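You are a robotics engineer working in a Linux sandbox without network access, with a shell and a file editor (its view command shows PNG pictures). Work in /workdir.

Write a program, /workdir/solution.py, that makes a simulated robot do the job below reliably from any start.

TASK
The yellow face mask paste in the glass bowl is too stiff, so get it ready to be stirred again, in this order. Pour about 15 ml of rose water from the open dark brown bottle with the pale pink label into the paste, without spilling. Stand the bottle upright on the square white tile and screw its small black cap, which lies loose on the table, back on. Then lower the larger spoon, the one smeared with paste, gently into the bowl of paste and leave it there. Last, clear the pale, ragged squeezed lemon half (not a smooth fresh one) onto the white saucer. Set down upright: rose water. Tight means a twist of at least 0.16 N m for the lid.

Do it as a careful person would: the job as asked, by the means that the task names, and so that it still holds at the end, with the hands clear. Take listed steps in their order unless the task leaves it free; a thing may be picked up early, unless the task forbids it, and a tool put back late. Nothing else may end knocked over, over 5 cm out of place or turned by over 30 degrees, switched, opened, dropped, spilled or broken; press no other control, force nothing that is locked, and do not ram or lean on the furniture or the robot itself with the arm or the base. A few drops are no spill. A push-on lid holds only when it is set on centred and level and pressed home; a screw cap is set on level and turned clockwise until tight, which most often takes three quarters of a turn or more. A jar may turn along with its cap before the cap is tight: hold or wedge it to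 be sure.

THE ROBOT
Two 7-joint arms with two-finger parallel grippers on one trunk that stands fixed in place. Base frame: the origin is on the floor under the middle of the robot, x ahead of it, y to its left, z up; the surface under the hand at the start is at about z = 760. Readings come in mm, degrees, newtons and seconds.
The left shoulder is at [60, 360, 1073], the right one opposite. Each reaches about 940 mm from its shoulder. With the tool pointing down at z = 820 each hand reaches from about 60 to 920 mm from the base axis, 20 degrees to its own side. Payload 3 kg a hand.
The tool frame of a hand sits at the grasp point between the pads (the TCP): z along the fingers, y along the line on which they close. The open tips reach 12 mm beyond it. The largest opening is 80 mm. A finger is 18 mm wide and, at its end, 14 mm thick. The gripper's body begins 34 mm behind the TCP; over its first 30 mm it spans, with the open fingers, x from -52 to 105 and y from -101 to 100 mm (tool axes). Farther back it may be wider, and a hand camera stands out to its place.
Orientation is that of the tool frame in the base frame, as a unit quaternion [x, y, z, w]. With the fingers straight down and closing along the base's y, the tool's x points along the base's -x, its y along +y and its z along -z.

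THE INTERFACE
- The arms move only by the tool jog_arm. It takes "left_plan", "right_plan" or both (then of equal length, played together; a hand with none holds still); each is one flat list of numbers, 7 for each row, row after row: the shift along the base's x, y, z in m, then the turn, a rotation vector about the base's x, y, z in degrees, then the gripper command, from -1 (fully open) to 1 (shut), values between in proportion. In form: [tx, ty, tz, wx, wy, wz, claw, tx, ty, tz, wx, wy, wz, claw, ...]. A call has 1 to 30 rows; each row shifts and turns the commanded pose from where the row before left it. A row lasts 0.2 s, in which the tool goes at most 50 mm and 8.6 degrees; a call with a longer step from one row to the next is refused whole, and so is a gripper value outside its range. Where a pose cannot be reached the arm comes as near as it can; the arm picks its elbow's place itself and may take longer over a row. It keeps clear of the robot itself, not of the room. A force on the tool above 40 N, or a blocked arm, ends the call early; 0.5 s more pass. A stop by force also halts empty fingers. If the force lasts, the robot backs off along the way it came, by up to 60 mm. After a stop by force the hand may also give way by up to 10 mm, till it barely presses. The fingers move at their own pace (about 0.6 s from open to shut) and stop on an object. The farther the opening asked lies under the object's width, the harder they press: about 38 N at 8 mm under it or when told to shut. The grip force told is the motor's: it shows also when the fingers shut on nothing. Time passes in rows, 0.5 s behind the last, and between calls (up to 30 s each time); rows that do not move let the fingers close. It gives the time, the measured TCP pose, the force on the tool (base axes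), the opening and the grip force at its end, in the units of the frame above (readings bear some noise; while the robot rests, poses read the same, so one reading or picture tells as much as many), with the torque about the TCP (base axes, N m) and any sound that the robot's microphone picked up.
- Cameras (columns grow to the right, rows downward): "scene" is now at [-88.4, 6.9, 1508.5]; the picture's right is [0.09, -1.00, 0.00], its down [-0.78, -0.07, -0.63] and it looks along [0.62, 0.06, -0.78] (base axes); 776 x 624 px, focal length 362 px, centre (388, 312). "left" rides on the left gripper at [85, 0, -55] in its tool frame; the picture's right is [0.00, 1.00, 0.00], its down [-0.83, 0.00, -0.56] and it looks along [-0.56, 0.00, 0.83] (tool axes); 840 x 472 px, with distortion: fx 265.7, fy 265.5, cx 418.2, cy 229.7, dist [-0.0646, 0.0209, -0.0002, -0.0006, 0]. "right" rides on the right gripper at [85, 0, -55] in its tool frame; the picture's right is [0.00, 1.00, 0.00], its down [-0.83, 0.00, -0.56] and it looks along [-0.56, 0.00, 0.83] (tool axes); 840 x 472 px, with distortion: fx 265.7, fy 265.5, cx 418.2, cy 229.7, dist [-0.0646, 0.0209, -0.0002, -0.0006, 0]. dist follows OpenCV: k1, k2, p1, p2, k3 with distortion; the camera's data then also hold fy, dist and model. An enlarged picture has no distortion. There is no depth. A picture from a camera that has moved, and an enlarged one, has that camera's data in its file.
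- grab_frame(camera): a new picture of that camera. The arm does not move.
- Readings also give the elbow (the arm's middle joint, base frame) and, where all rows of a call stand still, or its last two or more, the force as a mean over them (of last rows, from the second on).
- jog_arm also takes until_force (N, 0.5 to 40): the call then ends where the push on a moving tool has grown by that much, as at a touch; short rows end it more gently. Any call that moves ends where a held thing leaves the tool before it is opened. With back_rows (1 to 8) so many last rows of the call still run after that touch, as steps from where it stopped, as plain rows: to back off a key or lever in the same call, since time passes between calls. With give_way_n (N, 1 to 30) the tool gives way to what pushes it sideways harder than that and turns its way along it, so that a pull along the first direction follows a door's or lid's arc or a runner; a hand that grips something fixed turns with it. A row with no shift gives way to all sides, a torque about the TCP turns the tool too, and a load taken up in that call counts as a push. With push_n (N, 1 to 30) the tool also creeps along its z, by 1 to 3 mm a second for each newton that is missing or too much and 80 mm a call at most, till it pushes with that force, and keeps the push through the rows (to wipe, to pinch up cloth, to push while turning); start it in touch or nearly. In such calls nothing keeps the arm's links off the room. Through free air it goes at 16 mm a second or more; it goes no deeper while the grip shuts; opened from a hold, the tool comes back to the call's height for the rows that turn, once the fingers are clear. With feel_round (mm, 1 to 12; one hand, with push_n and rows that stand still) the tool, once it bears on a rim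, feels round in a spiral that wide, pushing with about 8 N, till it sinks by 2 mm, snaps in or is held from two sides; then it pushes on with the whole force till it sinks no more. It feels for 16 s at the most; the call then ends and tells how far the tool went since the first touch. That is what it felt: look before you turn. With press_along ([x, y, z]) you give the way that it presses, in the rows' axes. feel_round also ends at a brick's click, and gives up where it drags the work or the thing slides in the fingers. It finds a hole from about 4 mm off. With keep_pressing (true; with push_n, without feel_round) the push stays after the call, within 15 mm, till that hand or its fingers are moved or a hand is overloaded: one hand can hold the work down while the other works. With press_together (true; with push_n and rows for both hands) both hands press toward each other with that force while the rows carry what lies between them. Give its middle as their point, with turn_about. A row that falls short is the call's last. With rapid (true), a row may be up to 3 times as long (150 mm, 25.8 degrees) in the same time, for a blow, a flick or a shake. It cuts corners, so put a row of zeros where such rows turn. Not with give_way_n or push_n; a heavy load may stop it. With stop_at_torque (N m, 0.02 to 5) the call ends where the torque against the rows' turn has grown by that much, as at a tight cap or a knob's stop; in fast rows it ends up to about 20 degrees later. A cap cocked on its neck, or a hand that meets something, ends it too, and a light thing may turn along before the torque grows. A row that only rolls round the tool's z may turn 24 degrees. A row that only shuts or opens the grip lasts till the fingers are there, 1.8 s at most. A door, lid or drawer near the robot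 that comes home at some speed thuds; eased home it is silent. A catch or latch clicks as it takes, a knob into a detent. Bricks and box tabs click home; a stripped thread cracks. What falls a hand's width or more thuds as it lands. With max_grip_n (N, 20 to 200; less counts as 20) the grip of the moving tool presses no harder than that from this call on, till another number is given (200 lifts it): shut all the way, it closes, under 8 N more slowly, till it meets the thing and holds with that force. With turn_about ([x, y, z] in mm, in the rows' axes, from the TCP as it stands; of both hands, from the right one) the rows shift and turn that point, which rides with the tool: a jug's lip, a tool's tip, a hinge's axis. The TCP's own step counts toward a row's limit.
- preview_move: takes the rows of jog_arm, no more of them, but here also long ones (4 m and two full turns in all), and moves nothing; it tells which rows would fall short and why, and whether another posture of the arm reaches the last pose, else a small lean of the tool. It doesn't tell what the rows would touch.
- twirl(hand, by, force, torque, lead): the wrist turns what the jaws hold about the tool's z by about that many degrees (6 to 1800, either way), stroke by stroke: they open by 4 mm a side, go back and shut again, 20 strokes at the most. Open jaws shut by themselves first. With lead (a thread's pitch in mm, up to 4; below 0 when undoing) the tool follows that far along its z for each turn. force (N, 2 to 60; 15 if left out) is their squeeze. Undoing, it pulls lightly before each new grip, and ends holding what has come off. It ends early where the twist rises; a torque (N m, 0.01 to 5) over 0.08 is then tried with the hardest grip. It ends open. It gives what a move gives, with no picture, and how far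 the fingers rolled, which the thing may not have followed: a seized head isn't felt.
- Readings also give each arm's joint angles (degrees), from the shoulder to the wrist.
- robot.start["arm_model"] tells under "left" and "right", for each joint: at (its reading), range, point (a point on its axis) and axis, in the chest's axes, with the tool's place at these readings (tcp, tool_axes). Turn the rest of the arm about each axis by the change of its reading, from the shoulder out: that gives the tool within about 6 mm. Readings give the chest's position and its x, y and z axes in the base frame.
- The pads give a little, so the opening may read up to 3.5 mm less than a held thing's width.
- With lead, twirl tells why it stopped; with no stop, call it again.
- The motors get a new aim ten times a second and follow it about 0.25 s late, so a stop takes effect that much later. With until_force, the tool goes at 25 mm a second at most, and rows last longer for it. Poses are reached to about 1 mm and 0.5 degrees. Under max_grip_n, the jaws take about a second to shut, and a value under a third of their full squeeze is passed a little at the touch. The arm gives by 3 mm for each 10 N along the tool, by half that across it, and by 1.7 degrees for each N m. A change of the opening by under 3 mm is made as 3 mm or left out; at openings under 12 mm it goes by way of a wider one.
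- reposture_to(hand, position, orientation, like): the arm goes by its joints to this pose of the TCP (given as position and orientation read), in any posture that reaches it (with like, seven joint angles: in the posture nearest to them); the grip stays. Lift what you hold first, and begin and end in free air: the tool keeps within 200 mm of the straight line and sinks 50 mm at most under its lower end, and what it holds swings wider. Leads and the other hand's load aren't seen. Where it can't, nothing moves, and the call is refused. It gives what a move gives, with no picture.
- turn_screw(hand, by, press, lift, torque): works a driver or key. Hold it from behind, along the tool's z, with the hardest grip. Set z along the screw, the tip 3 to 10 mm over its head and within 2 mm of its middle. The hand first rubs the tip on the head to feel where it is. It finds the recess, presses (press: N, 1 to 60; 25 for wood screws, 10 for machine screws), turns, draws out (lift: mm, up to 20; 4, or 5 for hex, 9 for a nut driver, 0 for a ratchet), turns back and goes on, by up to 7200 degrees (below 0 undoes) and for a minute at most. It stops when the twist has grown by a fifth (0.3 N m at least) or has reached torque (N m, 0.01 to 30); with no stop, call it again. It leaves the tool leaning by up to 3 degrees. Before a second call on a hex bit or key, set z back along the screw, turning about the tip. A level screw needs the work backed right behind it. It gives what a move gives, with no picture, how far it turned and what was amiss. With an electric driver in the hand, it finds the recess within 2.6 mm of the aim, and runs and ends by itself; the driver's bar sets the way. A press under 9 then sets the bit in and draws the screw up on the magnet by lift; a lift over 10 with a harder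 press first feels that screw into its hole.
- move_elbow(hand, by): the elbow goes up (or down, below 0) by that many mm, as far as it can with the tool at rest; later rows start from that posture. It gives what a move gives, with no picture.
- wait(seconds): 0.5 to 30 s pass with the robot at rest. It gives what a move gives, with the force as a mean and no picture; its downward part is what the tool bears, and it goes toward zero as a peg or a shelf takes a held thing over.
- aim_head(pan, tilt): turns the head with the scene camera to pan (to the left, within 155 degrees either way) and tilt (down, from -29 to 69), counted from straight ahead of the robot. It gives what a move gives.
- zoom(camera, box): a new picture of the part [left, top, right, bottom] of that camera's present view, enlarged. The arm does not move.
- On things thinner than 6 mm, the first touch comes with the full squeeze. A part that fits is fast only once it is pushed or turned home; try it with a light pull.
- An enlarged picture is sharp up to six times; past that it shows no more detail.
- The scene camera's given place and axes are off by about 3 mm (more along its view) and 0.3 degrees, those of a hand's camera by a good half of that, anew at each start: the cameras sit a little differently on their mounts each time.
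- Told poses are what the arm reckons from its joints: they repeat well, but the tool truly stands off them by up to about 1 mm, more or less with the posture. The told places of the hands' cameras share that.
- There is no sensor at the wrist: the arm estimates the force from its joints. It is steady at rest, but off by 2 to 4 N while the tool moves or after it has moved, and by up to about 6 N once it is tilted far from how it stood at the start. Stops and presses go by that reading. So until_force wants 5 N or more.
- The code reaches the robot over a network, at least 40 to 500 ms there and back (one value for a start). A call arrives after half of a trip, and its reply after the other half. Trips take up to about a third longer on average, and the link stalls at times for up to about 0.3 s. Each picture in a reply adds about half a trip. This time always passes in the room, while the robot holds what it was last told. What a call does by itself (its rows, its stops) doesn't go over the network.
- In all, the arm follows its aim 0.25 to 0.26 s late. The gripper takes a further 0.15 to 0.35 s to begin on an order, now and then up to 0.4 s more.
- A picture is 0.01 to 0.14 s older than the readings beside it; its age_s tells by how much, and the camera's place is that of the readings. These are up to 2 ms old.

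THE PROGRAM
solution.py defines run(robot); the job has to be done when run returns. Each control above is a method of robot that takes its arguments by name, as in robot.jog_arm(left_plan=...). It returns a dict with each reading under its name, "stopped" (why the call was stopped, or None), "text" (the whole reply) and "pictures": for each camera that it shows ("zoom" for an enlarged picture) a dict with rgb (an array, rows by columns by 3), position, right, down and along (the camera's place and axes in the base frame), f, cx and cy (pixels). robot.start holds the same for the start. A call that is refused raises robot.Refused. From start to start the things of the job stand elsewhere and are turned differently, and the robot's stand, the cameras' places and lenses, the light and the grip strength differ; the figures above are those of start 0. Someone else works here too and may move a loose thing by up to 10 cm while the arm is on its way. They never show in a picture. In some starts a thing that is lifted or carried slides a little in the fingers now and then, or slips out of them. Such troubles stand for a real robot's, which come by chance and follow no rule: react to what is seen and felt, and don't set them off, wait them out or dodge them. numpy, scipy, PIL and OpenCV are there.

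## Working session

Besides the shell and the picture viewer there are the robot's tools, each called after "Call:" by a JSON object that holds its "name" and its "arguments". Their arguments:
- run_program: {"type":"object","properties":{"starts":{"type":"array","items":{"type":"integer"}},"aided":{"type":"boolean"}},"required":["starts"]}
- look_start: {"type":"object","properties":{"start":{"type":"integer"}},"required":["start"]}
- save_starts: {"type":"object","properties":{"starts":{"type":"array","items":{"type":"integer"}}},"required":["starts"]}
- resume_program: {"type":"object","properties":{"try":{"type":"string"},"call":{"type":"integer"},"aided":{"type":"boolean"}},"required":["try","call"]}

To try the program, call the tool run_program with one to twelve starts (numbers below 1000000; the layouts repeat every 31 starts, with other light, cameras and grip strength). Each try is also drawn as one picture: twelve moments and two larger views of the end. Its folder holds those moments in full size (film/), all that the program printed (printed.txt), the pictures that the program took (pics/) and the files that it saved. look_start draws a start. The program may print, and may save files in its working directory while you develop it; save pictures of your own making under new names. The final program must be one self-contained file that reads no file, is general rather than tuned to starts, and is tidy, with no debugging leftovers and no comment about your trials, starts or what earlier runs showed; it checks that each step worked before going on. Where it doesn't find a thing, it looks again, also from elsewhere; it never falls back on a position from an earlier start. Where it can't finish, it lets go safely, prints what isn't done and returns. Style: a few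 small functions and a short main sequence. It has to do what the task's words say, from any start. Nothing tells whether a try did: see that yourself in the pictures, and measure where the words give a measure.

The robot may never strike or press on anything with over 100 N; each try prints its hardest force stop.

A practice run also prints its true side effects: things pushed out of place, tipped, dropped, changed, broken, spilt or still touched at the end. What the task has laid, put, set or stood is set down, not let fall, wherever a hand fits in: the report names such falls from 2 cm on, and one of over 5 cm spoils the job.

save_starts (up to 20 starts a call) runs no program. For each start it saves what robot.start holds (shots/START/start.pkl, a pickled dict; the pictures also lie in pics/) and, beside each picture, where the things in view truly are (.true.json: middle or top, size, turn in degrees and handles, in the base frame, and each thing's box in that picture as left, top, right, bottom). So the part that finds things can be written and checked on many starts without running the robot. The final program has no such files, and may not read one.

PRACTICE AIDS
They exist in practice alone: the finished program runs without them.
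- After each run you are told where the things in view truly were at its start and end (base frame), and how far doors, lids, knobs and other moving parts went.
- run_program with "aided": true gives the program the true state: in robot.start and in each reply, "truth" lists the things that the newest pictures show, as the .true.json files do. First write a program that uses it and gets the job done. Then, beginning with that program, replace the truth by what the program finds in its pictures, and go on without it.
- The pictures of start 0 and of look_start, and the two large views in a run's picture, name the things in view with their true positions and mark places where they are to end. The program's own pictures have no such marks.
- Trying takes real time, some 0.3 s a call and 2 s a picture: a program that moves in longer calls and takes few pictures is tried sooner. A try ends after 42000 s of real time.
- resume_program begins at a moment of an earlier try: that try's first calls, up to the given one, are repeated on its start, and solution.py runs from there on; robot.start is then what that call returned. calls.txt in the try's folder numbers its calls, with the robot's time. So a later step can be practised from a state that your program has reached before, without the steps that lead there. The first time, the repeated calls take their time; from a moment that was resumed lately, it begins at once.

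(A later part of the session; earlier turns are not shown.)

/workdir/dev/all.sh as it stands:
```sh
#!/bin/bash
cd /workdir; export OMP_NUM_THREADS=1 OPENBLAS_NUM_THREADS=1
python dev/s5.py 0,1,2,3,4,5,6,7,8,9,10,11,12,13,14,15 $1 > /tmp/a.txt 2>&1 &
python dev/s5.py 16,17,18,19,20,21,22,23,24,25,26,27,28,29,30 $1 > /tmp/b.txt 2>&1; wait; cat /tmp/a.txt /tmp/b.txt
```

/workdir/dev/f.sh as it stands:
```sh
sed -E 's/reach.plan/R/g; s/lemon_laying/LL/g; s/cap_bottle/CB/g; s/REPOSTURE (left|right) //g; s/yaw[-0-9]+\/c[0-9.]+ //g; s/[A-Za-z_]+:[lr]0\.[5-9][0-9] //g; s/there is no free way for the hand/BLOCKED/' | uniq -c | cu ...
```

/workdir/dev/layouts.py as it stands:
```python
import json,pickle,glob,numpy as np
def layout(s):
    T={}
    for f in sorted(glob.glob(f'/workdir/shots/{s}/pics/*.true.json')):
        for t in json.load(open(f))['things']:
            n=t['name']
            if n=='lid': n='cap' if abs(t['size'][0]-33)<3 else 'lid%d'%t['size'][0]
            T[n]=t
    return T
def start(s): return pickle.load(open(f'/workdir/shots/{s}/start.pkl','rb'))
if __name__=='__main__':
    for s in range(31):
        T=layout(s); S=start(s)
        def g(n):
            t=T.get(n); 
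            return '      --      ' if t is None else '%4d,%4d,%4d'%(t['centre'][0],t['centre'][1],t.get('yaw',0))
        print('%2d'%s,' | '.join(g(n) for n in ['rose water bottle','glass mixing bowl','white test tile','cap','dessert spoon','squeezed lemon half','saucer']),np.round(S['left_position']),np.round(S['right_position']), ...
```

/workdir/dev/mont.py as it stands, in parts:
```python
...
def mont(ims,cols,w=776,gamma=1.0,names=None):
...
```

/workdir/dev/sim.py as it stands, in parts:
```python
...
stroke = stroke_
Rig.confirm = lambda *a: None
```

Call:
{"name": "run_program", "arguments": {"starts": [1083,1084,1085,1086,1087,1089,1090,1091,1092,1093,1104,1107]}}

```text
start 1083: the program ran to its end; ended at 478 s after 282 calls; force stops 0; side effects: none; picture: runs/057_start1083/film.png
truly, at the start (base frame, mm): rose water bottle middle [605.0, -199.0, 811.0], turned -38.0 degrees; glass mixing bowl middle [750.0, -108.0, 784.0], turned -157.0 degrees; white test tile middle [526.0, -103.0, 763.0], turned -87.0 degrees; dessert spoon middle [463.0, 175.0, 767.0], turned -49.0 degrees; squeezed lemon half middle [718.0, 126.0, 775.0]; saucer middle [874.0, 258.0, 770.0], turned 172.0 degrees; lid middle [455.0, -455.0, 841.0], turned 110.0 degrees; teaspoon middle [585.0, -435.0, 767.0], turned 98.0 degrees; lid middle [540.0, 10.0, 770.0], turned 90.0 degrees; cornflour tub middle [455.0, -455.0, 801.0], turned 110.0 degrees; dial middle [565.0, 485.0, 808.0], turned to 0.0 degrees (shut 0.0, open 355.0); lid middle [460.0, -575.0, 852.0], turned 125.0 degrees; lid middle [575.0, -585.0, 829.0], turned 130.0 degrees; kitchen timer middle [565.0, 485.0, 777.0], turned 70.0 degrees
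truly, at the end (base frame, mm): rose water bottle middle [526.0, -99.0, 818.0], turned -75.0 degrees; glass mixing bowl middle [750.0, -108.0, 784.0], turned -157.0 degrees; white test tile middle [526.0, -103.0, 763.0], turned -87.0 degrees; dessert spoon middle [799.0, -105.0, 803.0], turned -179.0 degrees; squeezed lemon half middle [867.0, 253.0, 779.0]; saucer middle [874.0, 258.0, 770.0], turned 172.0 degrees; lid middle [455.0, -455.0, 841.0], turned 110.0 degrees; lid middle [460.0, -575.0, 852.0], turned 125.0 degrees; cornflour tub middle [455.0, -455.0, 801.0], turned 110.0 degrees; honey jar middle [460.0, -575.0, 808.0], turned 125.0 degrees; dial middle [565.0, 485.0, 808.0], turned to 0.0 degrees (shut 0.0, open 355.0); lid middle [575.0, -585.0, 829.0], turned 130.0 degrees; kitchen timer middle [565.0, 485.0, 777.0], turned 70.0 degrees; turmeric jar middle [575.0, -585.0, 796.0], turned 130.0 degrees; teaspoon middle [585.0, -435.0, 767.0], turned 98.0 degrees; kitchen scale middle [515.0, 635.0, 769.0], turned 90.0 degrees
truly, parts that move: dial turns from 0 (shut) to 355 (open) degrees: 0 at the start, 0 to 0 on the way, 0 at the end
Done.

start 1084: the program ran to its end; ended at 488 s after 282 calls; force stops 0; side effects: none; picture: runs/057_start1084/film.png
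truly, at the start (base frame, mm): rose water bottle middle [537.0, -218.0, 811.0], turned 164.0 degrees; glass mixing bowl middle [706.0, -135.0, 784.0], turned -159.0 degrees; white test tile middle [396.0, -185.0, 763.0], turned -117.0 degrees; dessert spoon middle [412.0, 135.0, 767.0], turned 84.0 degrees; squeezed lemon half middle [618.0, 75.0, 775.0]; saucer middle [728.0, 234.0, 770.0], turned -53.0 degrees; lid middle [355.0, -505.0, 841.0], turned 110.0 degrees; teaspoon middle [485.0, -485.0, 767.0], turned 98.0 degrees; lid middle [440.0, -40.0, 770.0], turned 90.0 degrees; cornflour tub middle [355.0, -505.0, 801.0], turned 110.0 degrees; fresh lemon half middle [785.0, -405.0, 774.0]; lid middle [475.0, -635.0, 829.0], turned 130.0 degrees; lid middle [360.0, -625.0, 852.0], turned 125.0 degrees
truly, at the end (base frame, mm): rose water bottle middle [395.0, -184.0, 818.0], turned 173.0 degrees; glass mixing bowl middle [706.0, -135.0, 784.0], turned -159.0 degrees; white test tile middle [396.0, -185.0, 763.0], turned -117.0 degrees; dessert spoon middle [755.0, -134.0, 802.0], turned -180.0 degrees; squeezed lemon half middle [729.0, 233.0, 779.0]; saucer middle [729.0, 235.0, 770.0], turned -53.0 degrees; lid middle [355.0, -505.0, 841.0], turned 110.0 degrees; dial middle [465.0, 435.0, 808.0], turned to 0.0 degrees (shut 0.0, open 355.0); lid middle [360.0, -625.0, 852.0], turned 125.0 degrees; cornflour tub middle [355.0, -505.0, 801.0], turned 110.0 degrees; kitchen timer middle [465.0, 435.0, 777.0], turned 70.0 degrees; lid middle [475.0, -635.0, 829.0], turned 130.0 degrees; lid middle [395.0, -184.0, 863.0], turned 169.0 degrees; teaspoon middle [485.0, -485.0, 767.0], turned 98.0 degrees; lid middle [615.0, 550.0, 842.0], turned 90.0 degrees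; honey jar middle [360.0, -625.0, 808.0], turned 125.0 degrees
truly, parts that move: dial turns from 0 (shut) to 355 (open) degrees: 0 at the start, 0 to 0 on the way, 0 at the end; kitchen scale tare button slides from 0 (shut) to 2 (open) mm: -0 at the start, -0 to -0 on the way, -0 at the end
Done.

start 1085: the program ran to its end; ended at 466 s after 278 calls; force stops 0; side effects: none; picture: runs/057_start1085/film.png
truly, at the start (base frame, mm): rose water bottle middle [430.0, -94.0, 811.0], turned 88.0 degrees; glass mixing bowl middle [782.0, -180.0, 784.0], turned 173.0 degrees; white test tile middle [605.0, -195.0, 763.0], turned -4.0 degrees; dessert spoon middle [550.0, 265.0, 767.0], turned -158.0 degrees; squeezed lemon half middle [618.0, 75.0, 775.0]; saucer middle [738.0, 216.0, 770.0], turned -84.0 degrees; teaspoon middle [485.0, -485.0, 767.0], turned 98.0 degrees; empty glass bowl middle [625.0, 425.0, 784.0], turned 90.0 degrees; lid middle [355.0, -505.0, 841.0], turned 110.0 degrees; fresh lemon half middle [785.0, -405.0, 774.0]; dial middle [465.0, 435.0, 808.0], turned to 0.0 degrees (shut 0.0, open 355.0); cornflour tub middle [355.0, -505.0, 801.0], turned 110.0 degrees; lid middle [615.0, 550.0, 842.0], turned 90.0 degrees; lemon juicer middle [610.0, -600.0, 797.0], turned 120.0 degrees; lid middle [475.0, -635.0, 829.0], turned 130.0 degrees; kitchen timer middle [465.0, 435.0, 777.0], turned 70.0 degrees
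truly, at the end (base frame, mm): rose water bottle middle [606.0, -195.0, 818.0], turned 82.0 degrees; glass mixing bowl middle [782.0, -180.0, 784.0], turned 173.0 degrees; white test tile middle [605.0, -195.0, 763.0], turned -4.0 degrees; dessert spoon middle [781.0, -131.0, 803.0], turned -89.0 degrees; squeezed lemon half middle [741.0, 215.0, 779.0]; saucer middle [738.0, 216.0, 770.0], turned -84.0 degrees; lid middle [355.0, -505.0, 841.0], turned 110.0 degrees; dial middle [465.0, 435.0, 808.0], turned to 0.0 degrees (shut 0.0, open 355.0); lid middle [360.0, -625.0, 852.0], turned 125.0 degrees; cornflour tub middle [355.0, -505.0, 801.0], turned 110.0 degrees; kitchen timer middle [465.0, 435.0, 777.0], turned 70.0 degrees; lid middle [475.0, -635.0, 829.0], turned 130.0 degrees; teaspoon middle [485.0, -485.0, 767.0], turned 98.0 degrees; lid middle [615.0, 550.0, 842.0], turned 90.0 degrees; honey jar middle [360.0, -625.0, 808.0], turned 125.0 degrees; kitchen scale middle [415.0, 585.0, 769.0], turned 90.0 degrees
truly, parts that move: dial turns from 0 (shut) to 355 (open) degrees: 0 at the start, 0 to 0 on the way, 0 at the end; kitchen scale tare button slides from 0 (shut) to 2 (open) mm: -0 at the start, -0 to -0 on the way, -0 at the end
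Done.

start 1086: the program ran to its end; ended at 511 s after 281 calls; force stops 0; side effects: none; picture: runs/057_start1086/film.png
truly, at the start (base frame, mm): rose water bottle middle [594.0, -227.0, 811.0], turned 132.0 degrees; glass mixing bowl middle [820.0, -79.0, 784.0], turned 73.0 degrees; white test tile middle [508.0, -89.0, 763.0], turned 178.0 degrees; dessert spoon middle [591.0, 180.0, 767.0], turned 167.0 degrees; squeezed lemon half middle [568.0, 25.0, 775.0]; saucer middle [826.0, 137.0, 770.0], turned 96.0 degrees; fresh lemon half middle [735.0, -455.0, 774.0]; teaspoon middle [435.0, -535.0, 767.0], turned 98.0 degrees; empty glass bowl middle [575.0, 375.0, 784.0], turned 90.0 degrees; dial middle [415.0, 385.0, 808.0], turned to 0.0 degrees (shut 0.0, open 355.0); fresh lemon half middle [756.0, -545.0, 773.0]; lid middle [305.0, -555.0, 841.0], turned 110.0 degrees; lemon juicer middle [560.0, -650.0, 797.0], turned 120.0 degrees; kitchen timer middle [415.0, 385.0, 777.0], turned 70.0 degrees; lid middle [565.0, 500.0, 842.0], turned 90.0 degrees; lid middle [425.0, -685.0, 829.0], turned 130.0 degrees
truly, at the end (base frame, mm): rose water bottle middle [510.0, -90.0, 818.0], turned 133.0 degrees; glass mixing bowl middle [820.0, -79.0, 784.0], turned 73.0 degrees; white test tile middle [508.0, -89.0, 763.0], turned 178.0 degrees; dessert spoon middle [866.0, -96.0, 803.0], turned 159.0 degrees; squeezed lemon half middle [825.0, 140.0, 779.0]; saucer middle [826.0, 137.0, 770.0], turned 96.0 degrees; lid middle [305.0, -555.0, 841.0], turned 110.0 degrees; dial middle [415.0, 385.0, 808.0], turned to 0.0 degrees (shut 0.0, open 355.0); lid middle [565.0, 500.0, 842.0], turned 90.0 degrees; kitchen timer middle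 [415.0, 385.0, 777.0], turned 70.0 degrees; cornflour tub middle [305.0, -555.0, 801.0], turned 110.0 degrees; kitchen scale middle [365.0, 535.0, 769.0], turned 90.0 degrees; teaspoon middle [435.0, -535.0, 767.0], turned 98.0 degrees; lid middle [310.0, -675.0, 852.0], turned 125.0 degrees; small glass jar middle [565.0, 500.0, 803.0], turned 90.0 degrees; kitchen scale tare button middle [451.0, 590.0, 779.0], slid to -0.0 (shut 0.0, open 2.0)
truly, parts that move: dial turns from 0 (shut) to 355 (open) degrees: 0 at the start, 0 to 0 on the way, 0 at the end; kitchen scale tare button slides from 0 (shut) to 2 (open) mm: -0 at the start, -0 to -0 on the way, -0 at the end
Done.

start 1087: the program ran to its end; ended at 444 s after 282 calls; force stops 0; side effects: none; picture: runs/057_start1087/film.png
truly, at the start (base frame, mm): rose water bottle middle [569.0, -248.0, 811.0], turned 38.0 degrees; glass mixing bowl middle [816.0, -71.0, 784.0], turned 4.0 degrees; white test tile middle [512.0, -106.0, 763.0], turned 52.0 degrees; dessert spoon middle [371.0, 127.0, 767.0], turned -82.0 degrees; squeezed lemon half middle [568.0, 25.0, 775.0]; saucer middle [776.0, 176.0, 770.0], turned -129.0 degrees; empty glass bowl middle [575.0, 375.0, 784.0], turned 90.0 degrees; dial middle [415.0, 385.0, 808.0], turned to 0.0 degrees (shut 0.0, open 355.0); lid middle [390.0, -90.0, 770.0], turned 90.0 degrees; fresh lemon half middle [735.0, -455.0, 774.0]; kitchen timer middle [415.0, 385.0, 777.0], turned 70.0 degrees; teaspoon middle [435.0, -535.0, 767.0], turned 98.0 degrees; lid middle [565.0, 500.0, 842.0], turned 90.0 degrees; lid middle [305.0, -555.0, 841.0], turned 110.0 degrees; small glass jar middle [565.0, 500.0, 803.0], turned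 90.0 degrees; fresh lemon half middle [756.0, -545.0, 773.0]
truly, at the end (base frame, mm): rose water bottle middle [513.0, -107.0, 818.0], turned 42.0 degrees; glass mixing bowl middle [816.0, -71.0, 784.0], turned 4.0 degrees; white test tile middle [512.0, -106.0, 763.0], turned 52.0 degrees; dessert spoon middle [779.0, -39.0, 803.0], turned -39.0 degrees; squeezed lemon half middle [777.0, 181.0, 779.0]; saucer middle [776.0, 176.0, 770.0], turned -129.0 degrees; lid middle [305.0, -555.0, 841.0], turned 110.0 degrees; dial middle [415.0, 385.0, 808.0], turned to 0.0 degrees (shut 0.0, open 355.0); lid middle [565.0, 500.0, 842.0], turned 90.0 degrees; kitchen timer middle [415.0, 385.0, 777.0], turned 70.0 degrees; cornflour tub middle [305.0, -555.0, 801.0], turned 110.0 degrees; kitchen scale middle [365.0, 535.0, 769.0], turned 90.0 degrees; teaspoon middle [435.0, -535.0, 767.0], turned 98.0 degrees; lid middle [310.0, -675.0, 852.0], turned 125.0 degrees; small glass jar middle [565.0, 500.0, 803.0], turned 90.0 degrees; kitchen scale tare button middle [451.0, 590.0, 779.0], slid to -0.0 (shut 0.0, open 2.0)
truly, parts that move: dial turns from 0 (shut) to 355 (open) degrees: 0 at the start, 0 to 0 on the way, 0 at the end; kitchen scale tare button slides from 0 (shut) to 2 (open) mm: -0 at the start, -0 to -0 on the way, -0 at the end
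Done.

start 1089: the program ran to its end; ended at 442 s after 284 calls; force stops 0; side effects: none; picture: runs/057_start1089/film.png
truly, at the start (base frame, mm): rose water bottle middle [730.0, -258.0, 811.0], turned -19.0 degrees; glass mixing bowl middle [792.0, -62.0, 784.0], turned -26.0 degrees; white test tile middle [569.0, -188.0, 763.0], turned -46.0 degrees; dessert spoon middle [511.0, 309.0, 767.0], turned -128.0 degrees; squeezed lemon half middle [718.0, 126.0, 775.0]; saucer middle [949.0, 341.0, 770.0], turned 124.0 degrees; lid middle [455.0, -455.0, 841.0], turned 110.0 degrees; teaspoon middle [585.0, -435.0, 767.0], turned 98.0 degrees; cornflour tub middle [455.0, -455.0, 801.0], turned 110.0 degrees; lid middle [575.0, -585.0, 829.0], turned 130.0 degrees; lid middle [460.0, -575.0, 852.0], turned 125.0 degrees; dial middle [565.0, 485.0, 808.0], turned to 0.0 degrees (shut 0.0, open 355.0); lemon juicer middle [710.0, -550.0, 797.0], turned 120.0 degrees; turmeric jar middle [575.0, -585.0, 796.0], turned 130.0 degrees; honey jar middle [460.0, -575.0, 808.0], turned 125.0 degrees; kitchen timer middle [565.0, 485.0, 777.0], turned 70.0 degrees
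truly, at the end (base frame, mm): rose water bottle middle [571.0, -187.0, 818.0], turned -25.0 degrees; glass mixing bowl middle [792.0, -62.0, 784.0], turned -26.0 degrees; white test tile middle [569.0, -188.0, 763.0], turned -46.0 degrees; dessert spoon middle [744.0, -72.0, 803.0], turned 10.0 degrees; squeezed lemon half middle [934.0, 338.0, 779.0]; saucer middle [947.0, 340.0, 770.0], turned 124.0 degrees; lid middle [455.0, -455.0, 841.0], turned 110.0 degrees; lid middle [460.0, -575.0, 852.0], turned 125.0 degrees; cornflour tub middle [455.0, -455.0, 801.0], turned 110.0 degrees; honey jar middle [460.0, -575.0, 808.0], turned 125.0 degrees; dial middle [565.0, 485.0, 808.0], turned to 0.0 degrees (shut 0.0, open 355.0); lid middle [575.0, -585.0, 829.0], turned 130.0 degrees; kitchen timer middle [565.0, 485.0, 777.0], turned 70.0 degrees; lid middle [571.0, -187.0, 863.0], turned 166.0 degrees; teaspoon middle [585.0, -435.0, 767.0], turned 98.0 degrees; turmeric jar middle [575.0, -585.0, 796.0], turned 130.0 degrees
truly, parts that move: dial turns from 0 (shut) to 355 (open) degrees: 0 at the start, 0 to 0 on the way, 0 at the end; kitchen scale tare button slides from 0 (shut) to 2 (open) mm: -0 at the start, -0 to -0 on the way, -0 at the end
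Done.

start 1090: the program ran to its end; ended at 431 s after 288 calls; force stops 0; side effects: none; picture: runs/057_start1090/film.png
truly, at the start (base frame, mm): rose water bottle middle [651.0, -141.0, 811.0], turned -13.0 degrees; glass mixing bowl middle [822.0, -11.0, 784.0], turned 32.0 degrees; white test tile middle [342.0, -227.0, 763.0], turned 172.0 degrees; dessert spoon middle [511.0, 320.0, 767.0], turned 159.0 degrees; squeezed lemon half middle [568.0, 125.0, 775.0]; saucer middle [823.0, 281.0, 770.0], turned -54.0 degrees; teaspoon middle [435.0, -435.0, 767.0], turned 98.0 degrees; lid middle [390.0, 10.0, 770.0], turned 90.0 degrees; lid middle [305.0, -455.0, 841.0], turned 110.0 degrees; fresh lemon half middle [735.0, -355.0, 774.0]; empty glass bowl middle [575.0, 475.0, 784.0], turned 90.0 degrees
truly, at the end (base frame, mm): rose water bottle middle [345.0, -226.0, 818.0], turned -92.0 degrees; glass mixing bowl middle [822.0, -11.0, 784.0], turned 32.0 degrees; white test tile middle [342.0, -227.0, 763.0], turned 172.0 degrees; dessert spoon middle [779.0, 13.0, 803.0], turned -27.0 degrees; squeezed lemon half middle [822.0, 282.0, 779.0]; saucer middle [823.0, 281.0, 770.0], turned -54.0 degrees; lid middle [305.0, -455.0, 841.0], turned 110.0 degrees; lid middle [310.0, -575.0, 852.0], turned 125.0 degrees; dial middle [415.0, 485.0, 808.0], turned to 0.0 degrees (shut 0.0, open 355.0); lid middle [425.0, -585.0, 829.0], turned 130.0 degrees; lid middle [345.0, -226.0, 863.0], turned 113.0 degrees; cornflour tub middle [305.0, -455.0, 801.0], turned 110.0 degrees; kitchen timer middle [415.0, 485.0, 777.0], turned 70.0 degrees; teaspoon middle [435.0, -435.0, 767.0], turned 98.0 degrees; lid middle [565.0, 600.0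, 842.0], turned 90.0 degrees; honey jar middle [310.0, -575.0, 808.0], turned 125.0 degrees
truly, parts that move: dial turns from 0 (shut) to 355 (open) degrees: 0 at the start, 0 to 0 on the way, 0 at the end; kitchen scale tare button slides from 0 (shut) to 2 (open) mm: -0 at the start, -0 to -0 on the way, -0 at the end
Done.

start 1091: the program ran to its end; ended at 479 s after 280 calls; force stops 0; side effects: none; picture: runs/057_start1091/film.png
truly, at the start (base frame, mm): rose water bottle middle [541.0, -176.0, 811.0], turned -89.0 degrees; glass mixing bowl middle [678.0, -199.0, 784.0], turned -128.0 degrees; white test tile middle [382.0, -220.0, 763.0], turned 179.0 degrees; dessert spoon middle [335.0, 196.0, 767.0], turned 97.0 degrees; squeezed lemon half middle [568.0, 25.0, 775.0]; saucer middle [768.0, 143.0, 770.0], turned -43.0 degrees; lid middle [390.0, -90.0, 770.0], turned 90.0 degrees; teaspoon middle [435.0, -535.0, 767.0], turned 98.0 degrees; lid middle [305.0, -555.0, 841.0], turned 110.0 degrees; dial middle [415.0, 385.0, 808.0], turned to 0.0 degrees (shut 0.0, open 355.0); fresh lemon half middle [735.0, -455.0, 774.0]; empty glass bowl middle [575.0, 375.0, 784.0], turned 90.0 degrees; cornflour tub middle [305.0, -555.0, 801.0], turned 110.0 degrees; kitchen timer middle [415.0, 385.0, 777.0], turned 70.0 degrees
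truly, at the end (base frame, mm): rose water bottle middle [382.0, -218.0, 818.0], turned -167.0 degrees; glass mixing bowl middle [678.0, -199.0, 784.0], turned -128.0 degrees; white test tile middle [382.0, -220.0, 763.0], turned 179.0 degrees; dessert spoon middle [727.0, -198.0, 803.0], turned -180.0 degrees; squeezed lemon half middle [772.0, 141.0, 779.0]; saucer middle [769.0, 143.0, 770.0], turned -43.0 degrees; lid middle [305.0, -555.0, 841.0], turned 110.0 degrees; dial middle [415.0, 385.0, 808.0], turned to 0.0 degrees (shut 0.0, open 355.0); lid middle [565.0, 500.0, 842.0], turned 90.0 degrees; lid middle [382.0, -218.0, 863.0], turned 133.0 degrees; kitchen timer middle [415.0, 385.0, 777.0], turned 70.0 degrees; cornflour tub middle [305.0, -555.0, 801.0], turned 110.0 degrees; kitchen scale middle [365.0, 535.0, 769.0], turned 90.0 degrees; teaspoon middle [435.0, -535.0, 767.0], turned 98.0 degrees; lid middle [310.0, -675.0, 852.0], turned 125.0 degrees; small glass jar middle [565.0, 500.0, 803.0], turned 90.0 degrees
truly, parts that move: dial turns from 0 (shut) to 355 (open) degrees: 0 at the start, 0 to 0 on the way, 0 at the end; kitchen scale tare button slides from 0 (shut) to 2 (open) mm: -0 at the start, -0 to -0 on the way, -0 at the end
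Done.

start 1092: the program ran to its end; ended at 465 s after 285 calls; force stops 0; side effects: none; picture: runs/057_start1092/film.png
truly, at the start (base frame, mm): rose water bottle middle [657.0, -112.0, 811.0], turned -153.0 degrees; glass mixing bowl middle [861.0, -74.0, 784.0], turned 164.0 degrees; white test tile middle [616.0, -224.0, 763.0], turned 169.0 degrees; dessert spoon middle [534.0, 107.0, 767.0], turned 149.0 degrees; squeezed lemon half middle [718.0, 76.0, 775.0]; saucer middle [878.0, 250.0, 770.0], turned 118.0 degrees; dial middle [565.0, 435.0, 808.0], turned to 0.0 degrees (shut 0.0, open 355.0); kitchen timer middle [565.0, 435.0, 777.0], turned 70.0 degrees; empty glass bowl middle [725.0, 425.0, 784.0], turned 90.0 degrees; lid middle [455.0, -505.0, 841.0], turned 110.0 degrees; lid middle [715.0, 550.0, 842.0], turned 90.0 degrees; cornflour tub middle [455.0, -505.0, 801.0], turned 110.0 degrees; teaspoon middle [585.0, -485.0, 767.0], turned 98.0 degrees; small glass jar middle [715.0, 550.0, 803.0], turned 90.0 degrees; lid middle [540.0, -40.0, 770.0], turned 90.0 degrees; lid middle [460.0, -625.0, 852.0], turned 125.0 degrees
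truly, at the end (base frame, mm): rose water bottle middle [619.0, -223.0, 818.0], turned -155.0 degrees; glass mixing bowl middle [861.0, -74.0, 784.0], turned 164.0 degrees; white test tile middle [616.0, -224.0, 763.0], turned 169.0 degrees; dessert spoon middle [812.0, -79.0, 803.0], turned 9.0 degrees; squeezed lemon half middle [875.0, 253.0, 779.0]; saucer middle [876.0, 251.0, 770.0], turned 117.0 degrees; lid middle [455.0, -505.0, 841.0], turned 110.0 degrees; lid middle [460.0, -625.0, 852.0], turned 125.0 degrees; cornflour tub middle [455.0, -505.0, 801.0], turned 110.0 degrees; dial middle [565.0, 435.0, 808.0], turned to 0.0 degrees (shut 0.0, open 355.0); honey jar middle [460.0, -625.0, 808.0], turned 125.0 degrees; kitchen timer middle [565.0, 435.0, 777.0], turned 70.0 degrees; lid middle [575.0, -635.0, 829.0], turned 130.0 degrees; kitchen scale middle [515.0, 585.0, 769.0], turned 90.0 degrees; lid middle [619.0, -223.0, 863.0], turned 161.0 degrees; teaspoon middle [585.0, -485.0, 767.0], turned 98.0 degrees
truly, parts that move: dial turns from 0 (shut) to 355 (open) degrees: 0 at the start, 0 to 0 on the way, 0 at the end; kitchen scale tare button slides from 0 (shut) to 2 (open) mm: -0 at the start, -0 to -0 on the way, -0 at the end
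Done.

start 1093: the program ran to its end; ended at 516 s after 309 calls; force stops 0; side effects: none; picture: runs/057_start1093/film.png
truly, at the start (base frame, mm): rose water bottle middle [589.0, -31.0, 811.0], turned -142.0 degrees; glass mixing bowl middle [830.0, -14.0, 784.0], turned -128.0 degrees; white test tile middle [467.0, -246.0, 763.0], turned 138.0 degrees; dessert spoon middle [373.0, 185.0, 767.0], turned -172.0 degrees; squeezed lemon half middle [568.0, 125.0, 775.0]; saucer middle [753.0, 207.0, 770.0], turned 67.0 degrees; dial middle [415.0, 485.0, 808.0], turned to 0.0 degrees (shut 0.0, open 355.0); kitchen timer middle [415.0, 485.0, 777.0], turned 70.0 degrees; empty glass bowl middle [575.0, 475.0, 784.0], turned 90.0 degrees; lid middle [390.0, 10.0, 770.0], turned 90.0 degrees; lid middle [565.0, 600.0, 842.0], turned 90.0 degrees; small glass jar middle [565.0, 600.0, 803.0], turned 90.0 degrees; teaspoon middle [435.0, -435.0, 767.0], turned 98.0 degrees
truly, at the end (base frame, mm): rose water bottle middle [471.0, -250.0, 818.0], turned -177.0 degrees; glass mixing bowl middle [830.0, -14.0, 784.0], turned -128.0 degrees; white test tile middle [467.0, -246.0, 763.0], turned 138.0 degrees; dessert spoon middle [781.0, -7.0, 803.0], turned -10.0 degrees; squeezed lemon half middle [755.0, 203.0, 779.0]; saucer middle [754.0, 206.0, 770.0], turned 68.0 degrees; lid middle [305.0, -455.0, 841.0], turned 110.0 degrees; lid middle [310.0, -575.0, 852.0], turned 125.0 degrees; dial middle [415.0, 485.0, 808.0], turned to 0.0 degrees (shut 0.0, open 355.0); lid middle [425.0, -585.0, 829.0], turned 130.0 degrees; lid middle [471.0, -250.0, 863.0], turned 128.0 degrees; cornflour tub middle [305.0, -455.0, 801.0], turned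 110.0 degrees; kitchen timer middle [415.0, 485.0, 777.0], turned 70.0 degrees; teaspoon middle [435.0, -435.0, 767.0], turned 98.0 degrees; lid middle [565.0, 600.0, 842.0], turned 90.0 degrees; honey jar middle [310.0, -575.0, 808.0], turned 125.0 degrees
truly, parts that move: dial turns from 0 (shut) to 355 (open) degrees: 0 at the start, 0 to 0 on the way, 0 at the end; kitchen scale tare button slides from 0 (shut) to 2 (open) mm: -0 at the start, -0 to -0 on the way, -0 at the end
Done.

start 1104: the program ran to its end; ended at 466 s after 284 calls; force stops 0; side effects: none; picture: runs/057_start1104/film.png
truly, at the start (base frame, mm): rose water bottle middle [494.0, 107.0, 811.0], turned 125.0 degrees; glass mixing bowl middle [719.0, -156.0, 784.0], turned -104.0 degrees; white test tile middle [392.0, -237.0, 763.0], turned 79.0 degrees; dessert spoon middle [383.0, 166.0, 767.0], turned 103.0 degrees; squeezed lemon half middle [618.0, 125.0, 775.0]; saucer middle [879.0, 320.0, 770.0], turned 69.0 degrees; teaspoon middle [485.0, -435.0, 767.0], turned 98.0 degrees; lid middle [355.0, -455.0, 841.0], turned 110.0 degrees; lid middle [440.0, 10.0, 770.0], turned 90.0 degrees; dial middle [465.0, 485.0, 808.0], turned to 0.0 degrees (shut 0.0, open 355.0); cornflour tub middle [355.0, -455.0, 801.0], turned 110.0 degrees; fresh lemon half middle [785.0, -355.0, 774.0]; kitchen timer middle [465.0, 485.0, 777.0], turned 70.0 degrees; empty glass bowl middle [625.0, 475.0, 784.0], turned 90.0 degrees; lid middle [475.0, -585.0, 829.0], turned 130.0 degrees; lemon juicer middle [610.0, -550.0, 797.0], turned 120.0 degrees
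truly, at the end (base frame, mm): rose water bottle middle [393.0, -238.0, 818.0], turned 95.0 degrees; glass mixing bowl middle [719.0, -156.0, 784.0], turned -104.0 degrees; white test tile middle [392.0, -237.0, 763.0], turned 79.0 degrees; dessert spoon middle [768.0, -156.0, 803.0], turned 180.0 degrees; squeezed lemon half middle [876.0, 322.0, 779.0]; saucer middle [878.0, 320.0, 770.0], turned 69.0 degrees; lid middle [355.0, -455.0, 841.0], turned 110.0 degrees; lid middle [360.0, -575.0, 852.0], turned 125.0 degrees; dial middle [465.0, 485.0, 808.0], turned to 0.0 degrees (shut 0.0, open 355.0); lid middle [393.0, -238.0, 863.0], turned 131.0 degrees; cornflour tub middle [355.0, -455.0, 801.0], turned 110.0 degrees; lid middle [475.0, -585.0, 829.0], turned 130.0 degrees; honey jar middle [360.0, -575.0, 808.0], turned 125.0 degrees; kitchen timer middle [465.0, 485.0, 777.0], turned 70.0 degrees; teaspoon middle [485.0, -435.0, 767.0], turned 98.0 degrees; turmeric jar middle [475.0, -585.0, 796.0], turned 130.0 degrees
truly, parts that move: dial turns from 0 (shut) to 355 (open) degrees: 0 at the start, 0 to 0 on the way, 0 at the end; kitchen scale tare button slides from 0 (shut) to 2 (open) mm: -0 at the start, -0 to -0 on the way, -0 at the end
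Done.

start 1107: the program ran to its end; ended at 569 s after 286 calls; force stops 0; side effects: none; picture: runs/057_start1107/film.png
truly, at the start (base frame, mm): rose water bottle middle [514.0, -2.0, 811.0], turned -112.0 degrees; glass mixing bowl middle [685.0, -81.0, 784.0], turned 70.0 degrees; white test tile middle [514.0, -295.0, 763.0], turned -33.0 degrees; dessert spoon middle [368.0, 117.0, 767.0], turned -147.0 degrees; squeezed lemon half middle [618.0, 75.0, 775.0]; saucer middle [629.0, 229.0, 770.0], turned 109.0 degrees; fresh lemon half middle [785.0, -405.0, 774.0]; teaspoon middle [485.0, -485.0, 767.0], turned 98.0 degrees; empty glass bowl middle [625.0, 425.0, 784.0], turned 90.0 degrees; lid middle [355.0, -505.0, 841.0], turned 110.0 degrees; dial middle [465.0, 435.0, 808.0], turned to 0.0 degrees (shut 0.0, open 355.0); fresh lemon half middle [805.0, -495.0, 773.0]; lemon juicer middle [610.0, -600.0, 797.0], turned 120.0 degrees; lid middle [440.0, -40.0, 770.0], turned 90.0 degrees; cornflour tub middle [355.0, -505.0, 801.0], turned 110.0 degrees; lid middle [475.0, -635.0, 829.0], turned 130.0 degrees
truly, at the end (base frame, mm): rose water bottle middle [510.0, -294.0, 818.0], turned -142.0 degrees; glass mixing bowl middle [685.0, -81.0, 784.0], turned 70.0 degrees; white test tile middle [514.0, -295.0, 763.0], turned -33.0 degrees; dessert spoon middle [728.0, -57.0, 803.0], turned -148.0 degrees; squeezed lemon half middle [634.0, 227.0, 779.0]; saucer middle [629.0, 230.0, 770.0], turned 109.0 degrees; lid middle [355.0, -505.0, 841.0], turned 110.0 degrees; lid middle [510.0, -294.0, 863.0], turned 151.0 degrees; dial middle [465.0, 435.0, 808.0], turned to 0.0 degrees (shut 0.0, open 355.0); lid middle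 [360.0, -625.0, 852.0], turned 125.0 degrees; cornflour tub middle [355.0, -505.0, 801.0], turned 110.0 degrees; kitchen timer middle [465.0, 435.0, 777.0], turned 70.0 degrees; lid middle [475.0, -635.0, 829.0], turned 130.0 degrees; teaspoon middle [485.0, -485.0, 767.0], turned 98.0 degrees; lid middle [615.0, 550.0, 842.0], turned 90.0 degrees; honey jar middle [360.0, -625.0, 808.0], turned 125.0 degrees
truly, parts that move: dial turns from 0 (shut) to 355 (open) degrees: 0 at the start, 0 to 0 on the way, 0 at the end; kitchen scale tare button slides from 0 (shut) to 2 (open) mm: -0 at the start, -0 to -0 on the way, -0 at the end
Done.
```

```bash
cd /workdir; cat dev/u9.py | head -30; python dev/u9.py 057; bash dev/f.sh < /tmp/all.txt | cut -c1-200 | tail -34
```

```text
exec(open('dev/u2.py').read().split("if __name__=='__main__':\n  D")[0])
cv2.setNumThreads(1)
dr=lambda d:56.9+d/2.6
for run in sorted(sum((glob.glob('runs/%s*'%a) for a in sys.argv[1:]),[])):
    R_=list(rings(run)); f0=R_[1][1]['f']; D=[]; T=[]; first=None
    for i,(f,p,g,pos,R) in enumerate(R_):
        if abs(p['f']/f0-1)>0.02: continue
        n=R_[i+1] if i+1<len(R_) else None
        isd=n and n[1]['f']>1.7*f0 and np.linalg.norm(n[3]-pos)<1
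        if not isd and not (867<g[2]<873): continue
        c,s=fit(p,g,np.outer((11.5,13.55),CIRCLE),10,0.15,1.25,rim_cue)
        if not isd: T.append(liquid_depth(reframed(p,c,np.eye(3)))); continue
        if g[2]<873: R0=R; D=[]
        ax=R@R0.T; lean=np.degrees(ax[:,2]@unit(R[:,2]*(1,1,0)))
        D.append((liquid_depth(reframed(n[1],c,ax)),liquid_depth(reframed(n[1],c,np.eye(3))),lean)); first=first or D[0][0]
    D=np.array(D); d=D[1:,0]+D[0,0]-D[1,0]; goal=d[0]+12.885; bias=0; o=['%.1f'%d[0]]
    for k in range(1,len(d)):
        lack=goal-d[k-1]; a=dr(d[k-1]+(0.7 if lack>8 else 1)*lack)+bias; sur=a-bias-dr(d[k]); 
        o.append('(m%.1f) %.1f[w%.1f l%.1f]'%(2.6*(a-56.9)-d[0],d[k]-d[0],D[k+1,1]-D[1,1],D[k+1,2])); bias=min(bias+0.6*sur,k/2)
    print(run[14:],*o,'| tile %.1f'%(np.median(T)-d[0]),'ml %.1f'%(1.164*(np.nanmedian(T)-first)),flush=True)
1083 59.4 (m9.0) 9.6[w9.2 l-0.2] (m12.5) 11.8[w10.2 l-0.3] | tile 12.2 ml 14.2
1084 48.2 (m9.0) 8.6[w9.2 l0.1] (m13.1) 13.8[w14.7 l0.2] | tile 13.6 ml 15.8
1085 49.9 (m9.0) 9.1[w9.2 l0.0] (m12.8) 13.1[w13.6 l0.1] | tile 13.9 ml 16.2
1086 58.9 (m9.0) 7.9[w8.2 l0.0] (m13.6) 12.9[w12.1 l-0.3] | tile 13.2 ml 15.4
1087 49.8 (m9.0) 9.7[w9.5 l0.1] (m12.5) 14.6[w14.1 l0.0] | tile 13.3 ml 15.5
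1089 51.1 (m9.0) 7.9[w9.1 l0.3] (m13.6) 12.3[w12.7 l0.1] | tile 12.4 ml 14.4
1090 48.7 (m9.0) 10.2[w11.6 l0.4] (m12.2) 14.9[w16.6 l0.5] | tile 14.7 ml 17.1
1091 52.4 (m9.0) 10.2[w12.2 l0.6] (m12.2) 11.7[w12.3 l0.1] | tile 12.0 ml 14.0
1092 48.3 (m9.0) 10.6[w10.9 l0.1] (m11.9) 11.2[w12.3 l0.3] | tile 11.5 ml 13.4
1093 47.6 (m9.0) 9.6[w9.8 l0.0] (m12.5) 11.0[w11.9 l0.3] (m13.7) 15.5[w16.0 l0.1] | tile 14.8 ml 17.2
1104 54.4 (m9.0) 10.2[w9.1 l-0.3] (m12.2) 11.9[w11.7 l-0.1] | tile 11.7 ml 13.6
1107 55.8 (m9.0) 9.7[w9.9 l0.1] (m12.5) 12.6[w12.4 l-0.0] | tile 12.7 ml 14.8
 1 Traceback (most recent call last):
 1   File "/workdir/dev/s5.py", line 14, in <module>
 1     if not attempt(rig, s): rig.robot.log.append('!!FAILED')
 1            ~~~~~~~^^^^^^^^
 1   File "/workdir/src/d_steps.py", line 548, in attempt
 1     step.action(rig)
 1     ~~~~~~~~~~~^^^^^
 1   File "/workdir/src/d_steps.py", line 217, in pour
 1     tilt_bottle(rig, mouth, angle, 1 + reserve / 3)
 1     ~~~~~~~~~~~^^^^^^^^^^^^^^^^^^^^^^^^^^^^^^^^^^^^
 1   File "<string>", line 94, in tilt_bottle
 1   File "/workdir/src/d_steps.py", line 195, in tilt_bottle
 1     rig.confirm('bowl', 'right', least=0.24)
 1     ~~~~~~~~~~~^^^^^^^^^^^^^^^^^^^^^^^^^^^^^
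 1 TypeError: <lambda>() got an unexpected keyword argument 'least'
 1 Traceback (most recent call last):
 1   File "/workdir/dev/s5.py", line 14, in <module>
 1     if not attempt(rig, s): rig.robot.log.append('!!FAILED')
 1            ~~~~~~~^^^^^^^^
 1   File "/workdir/src/d_steps.py", line 548, in attempt
 1     step.action(rig)
 1     ~~~~~~~~~~~^^^^^
 1   File "/workdir/src/d_steps.py", line 217, in pour
 1     tilt_bottle(rig, mouth, angle, 1 + reserve / 3)
 1     ~~~~~~~~~~~^^^^^^^^^^^^^^^^^^^^^^^^^^^^^^^^^^^^
 1   File "<string>", line 94, in tilt_bottle
 1   File "/workdir/src/d_steps.py", line 195, in tilt_bottle
 1     rig.confirm('bowl', 'right', least=0.24)
 1     ~~~~~~~~~~~^^^^^^^^^^^^^^^^^^^^^^^^^^^^^
 1 TypeError: <lambda>() got an unexpected keyword argument 'least'
```

```bash
cd /workdir && cat > dev/u19.py <<'E'
import glob,sys,cv2,numpy as np
sys.path.insert(0,'dev'); from mont import mont
ims=[];names=[]
for run in sorted(glob.glob('runs/%s*'%sys.argv[1])):
    im=cv2.imread(sorted(glob.glob(run+'/film/*.png'))[-1]); h,w=im.shape[:2]
    ims.append(im[int(h*.33):int(h*.66),int(w*.3):int(w*.72)]); names.append(run[-4:])
cv2.imwrite('m1.png',mont(ims,3,600,0.85,names))
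E
python dev/u19.py 057
```

```text
(no output)
```

View /workdir/m1.png

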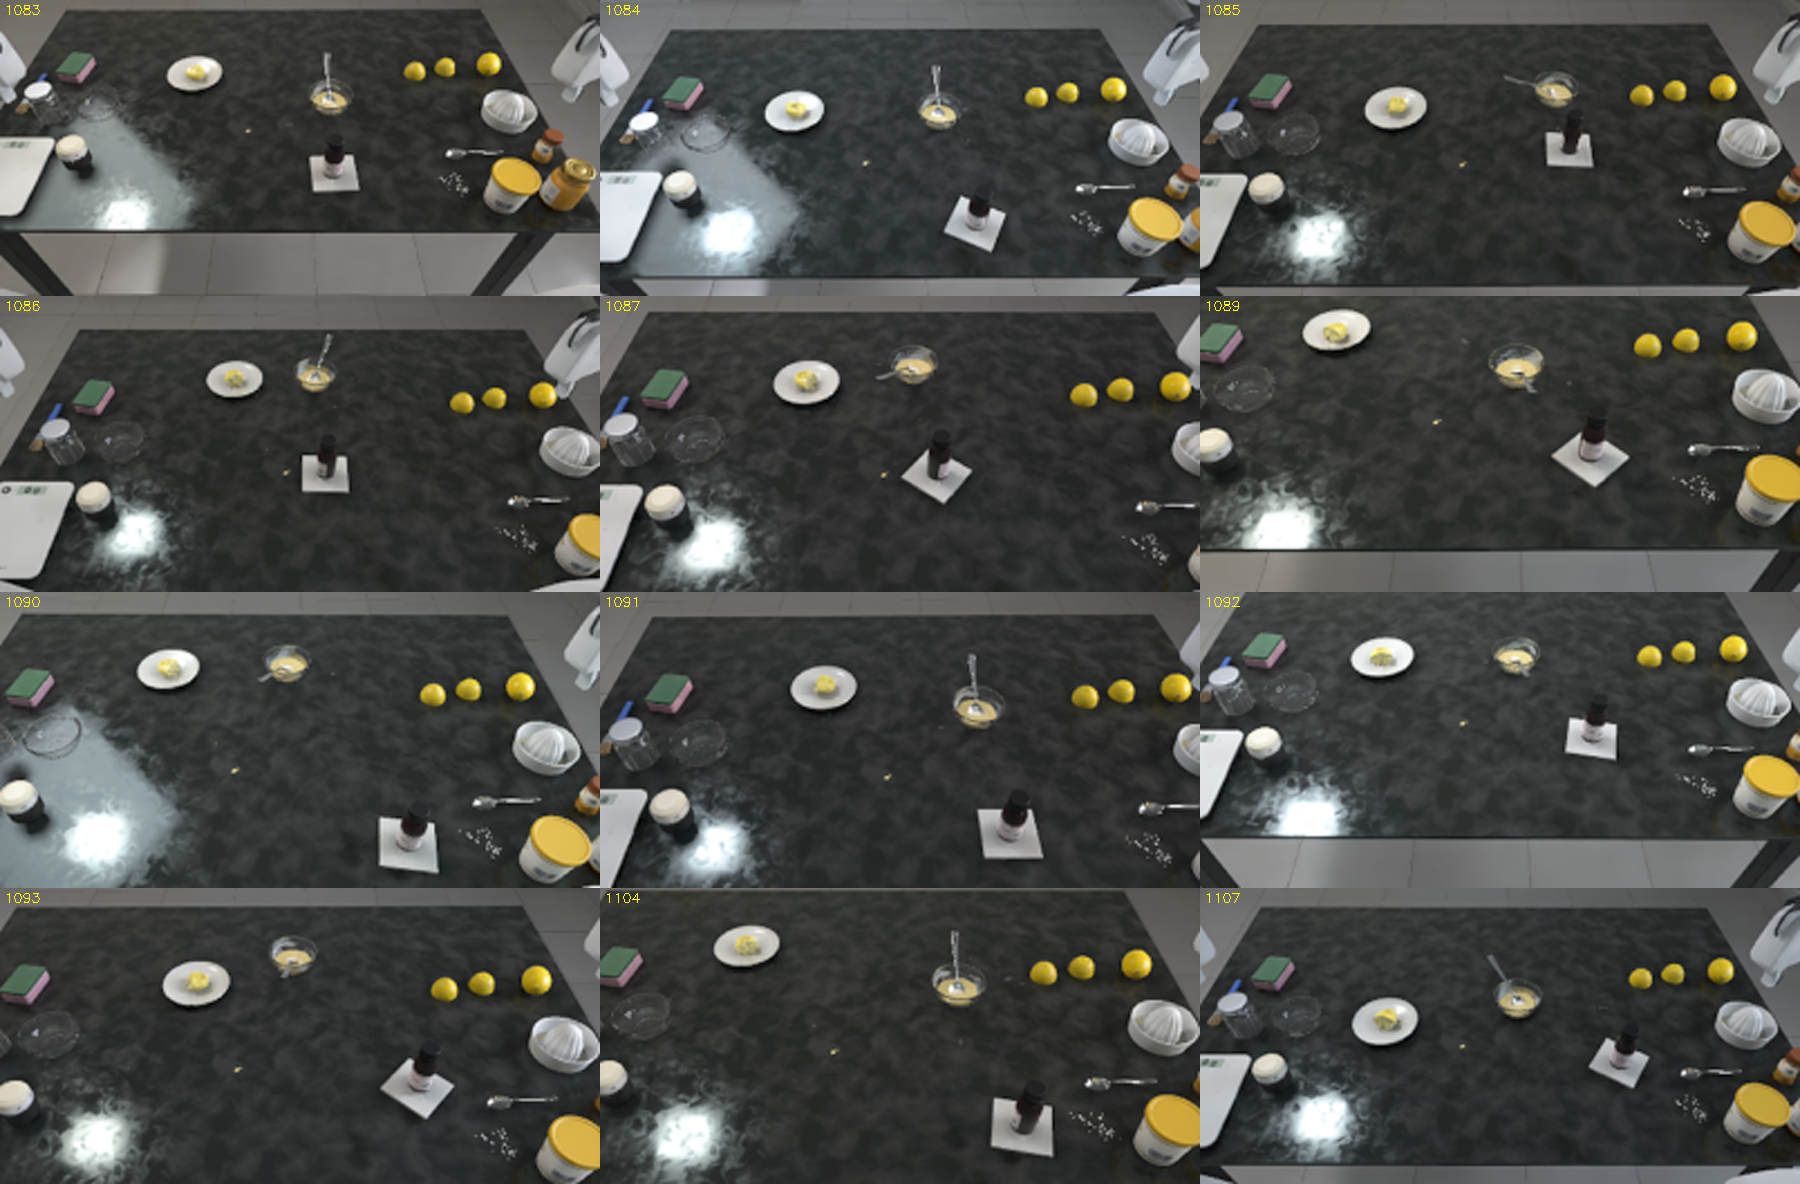

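```bash
cd /workdir && sed -i 's/^Rig.confirm = lambda \*a: None/Rig.confirm = lambda *a, **k: None/' dev/sim.py; md5sum solution.py; (ERR=4,-3,0 dev/all.sh > /tmp/all.txt 2>&1 &)
```

```text
9d4eae0d2bf99fc98fc2f3a9a4fa7417  solution.py
```

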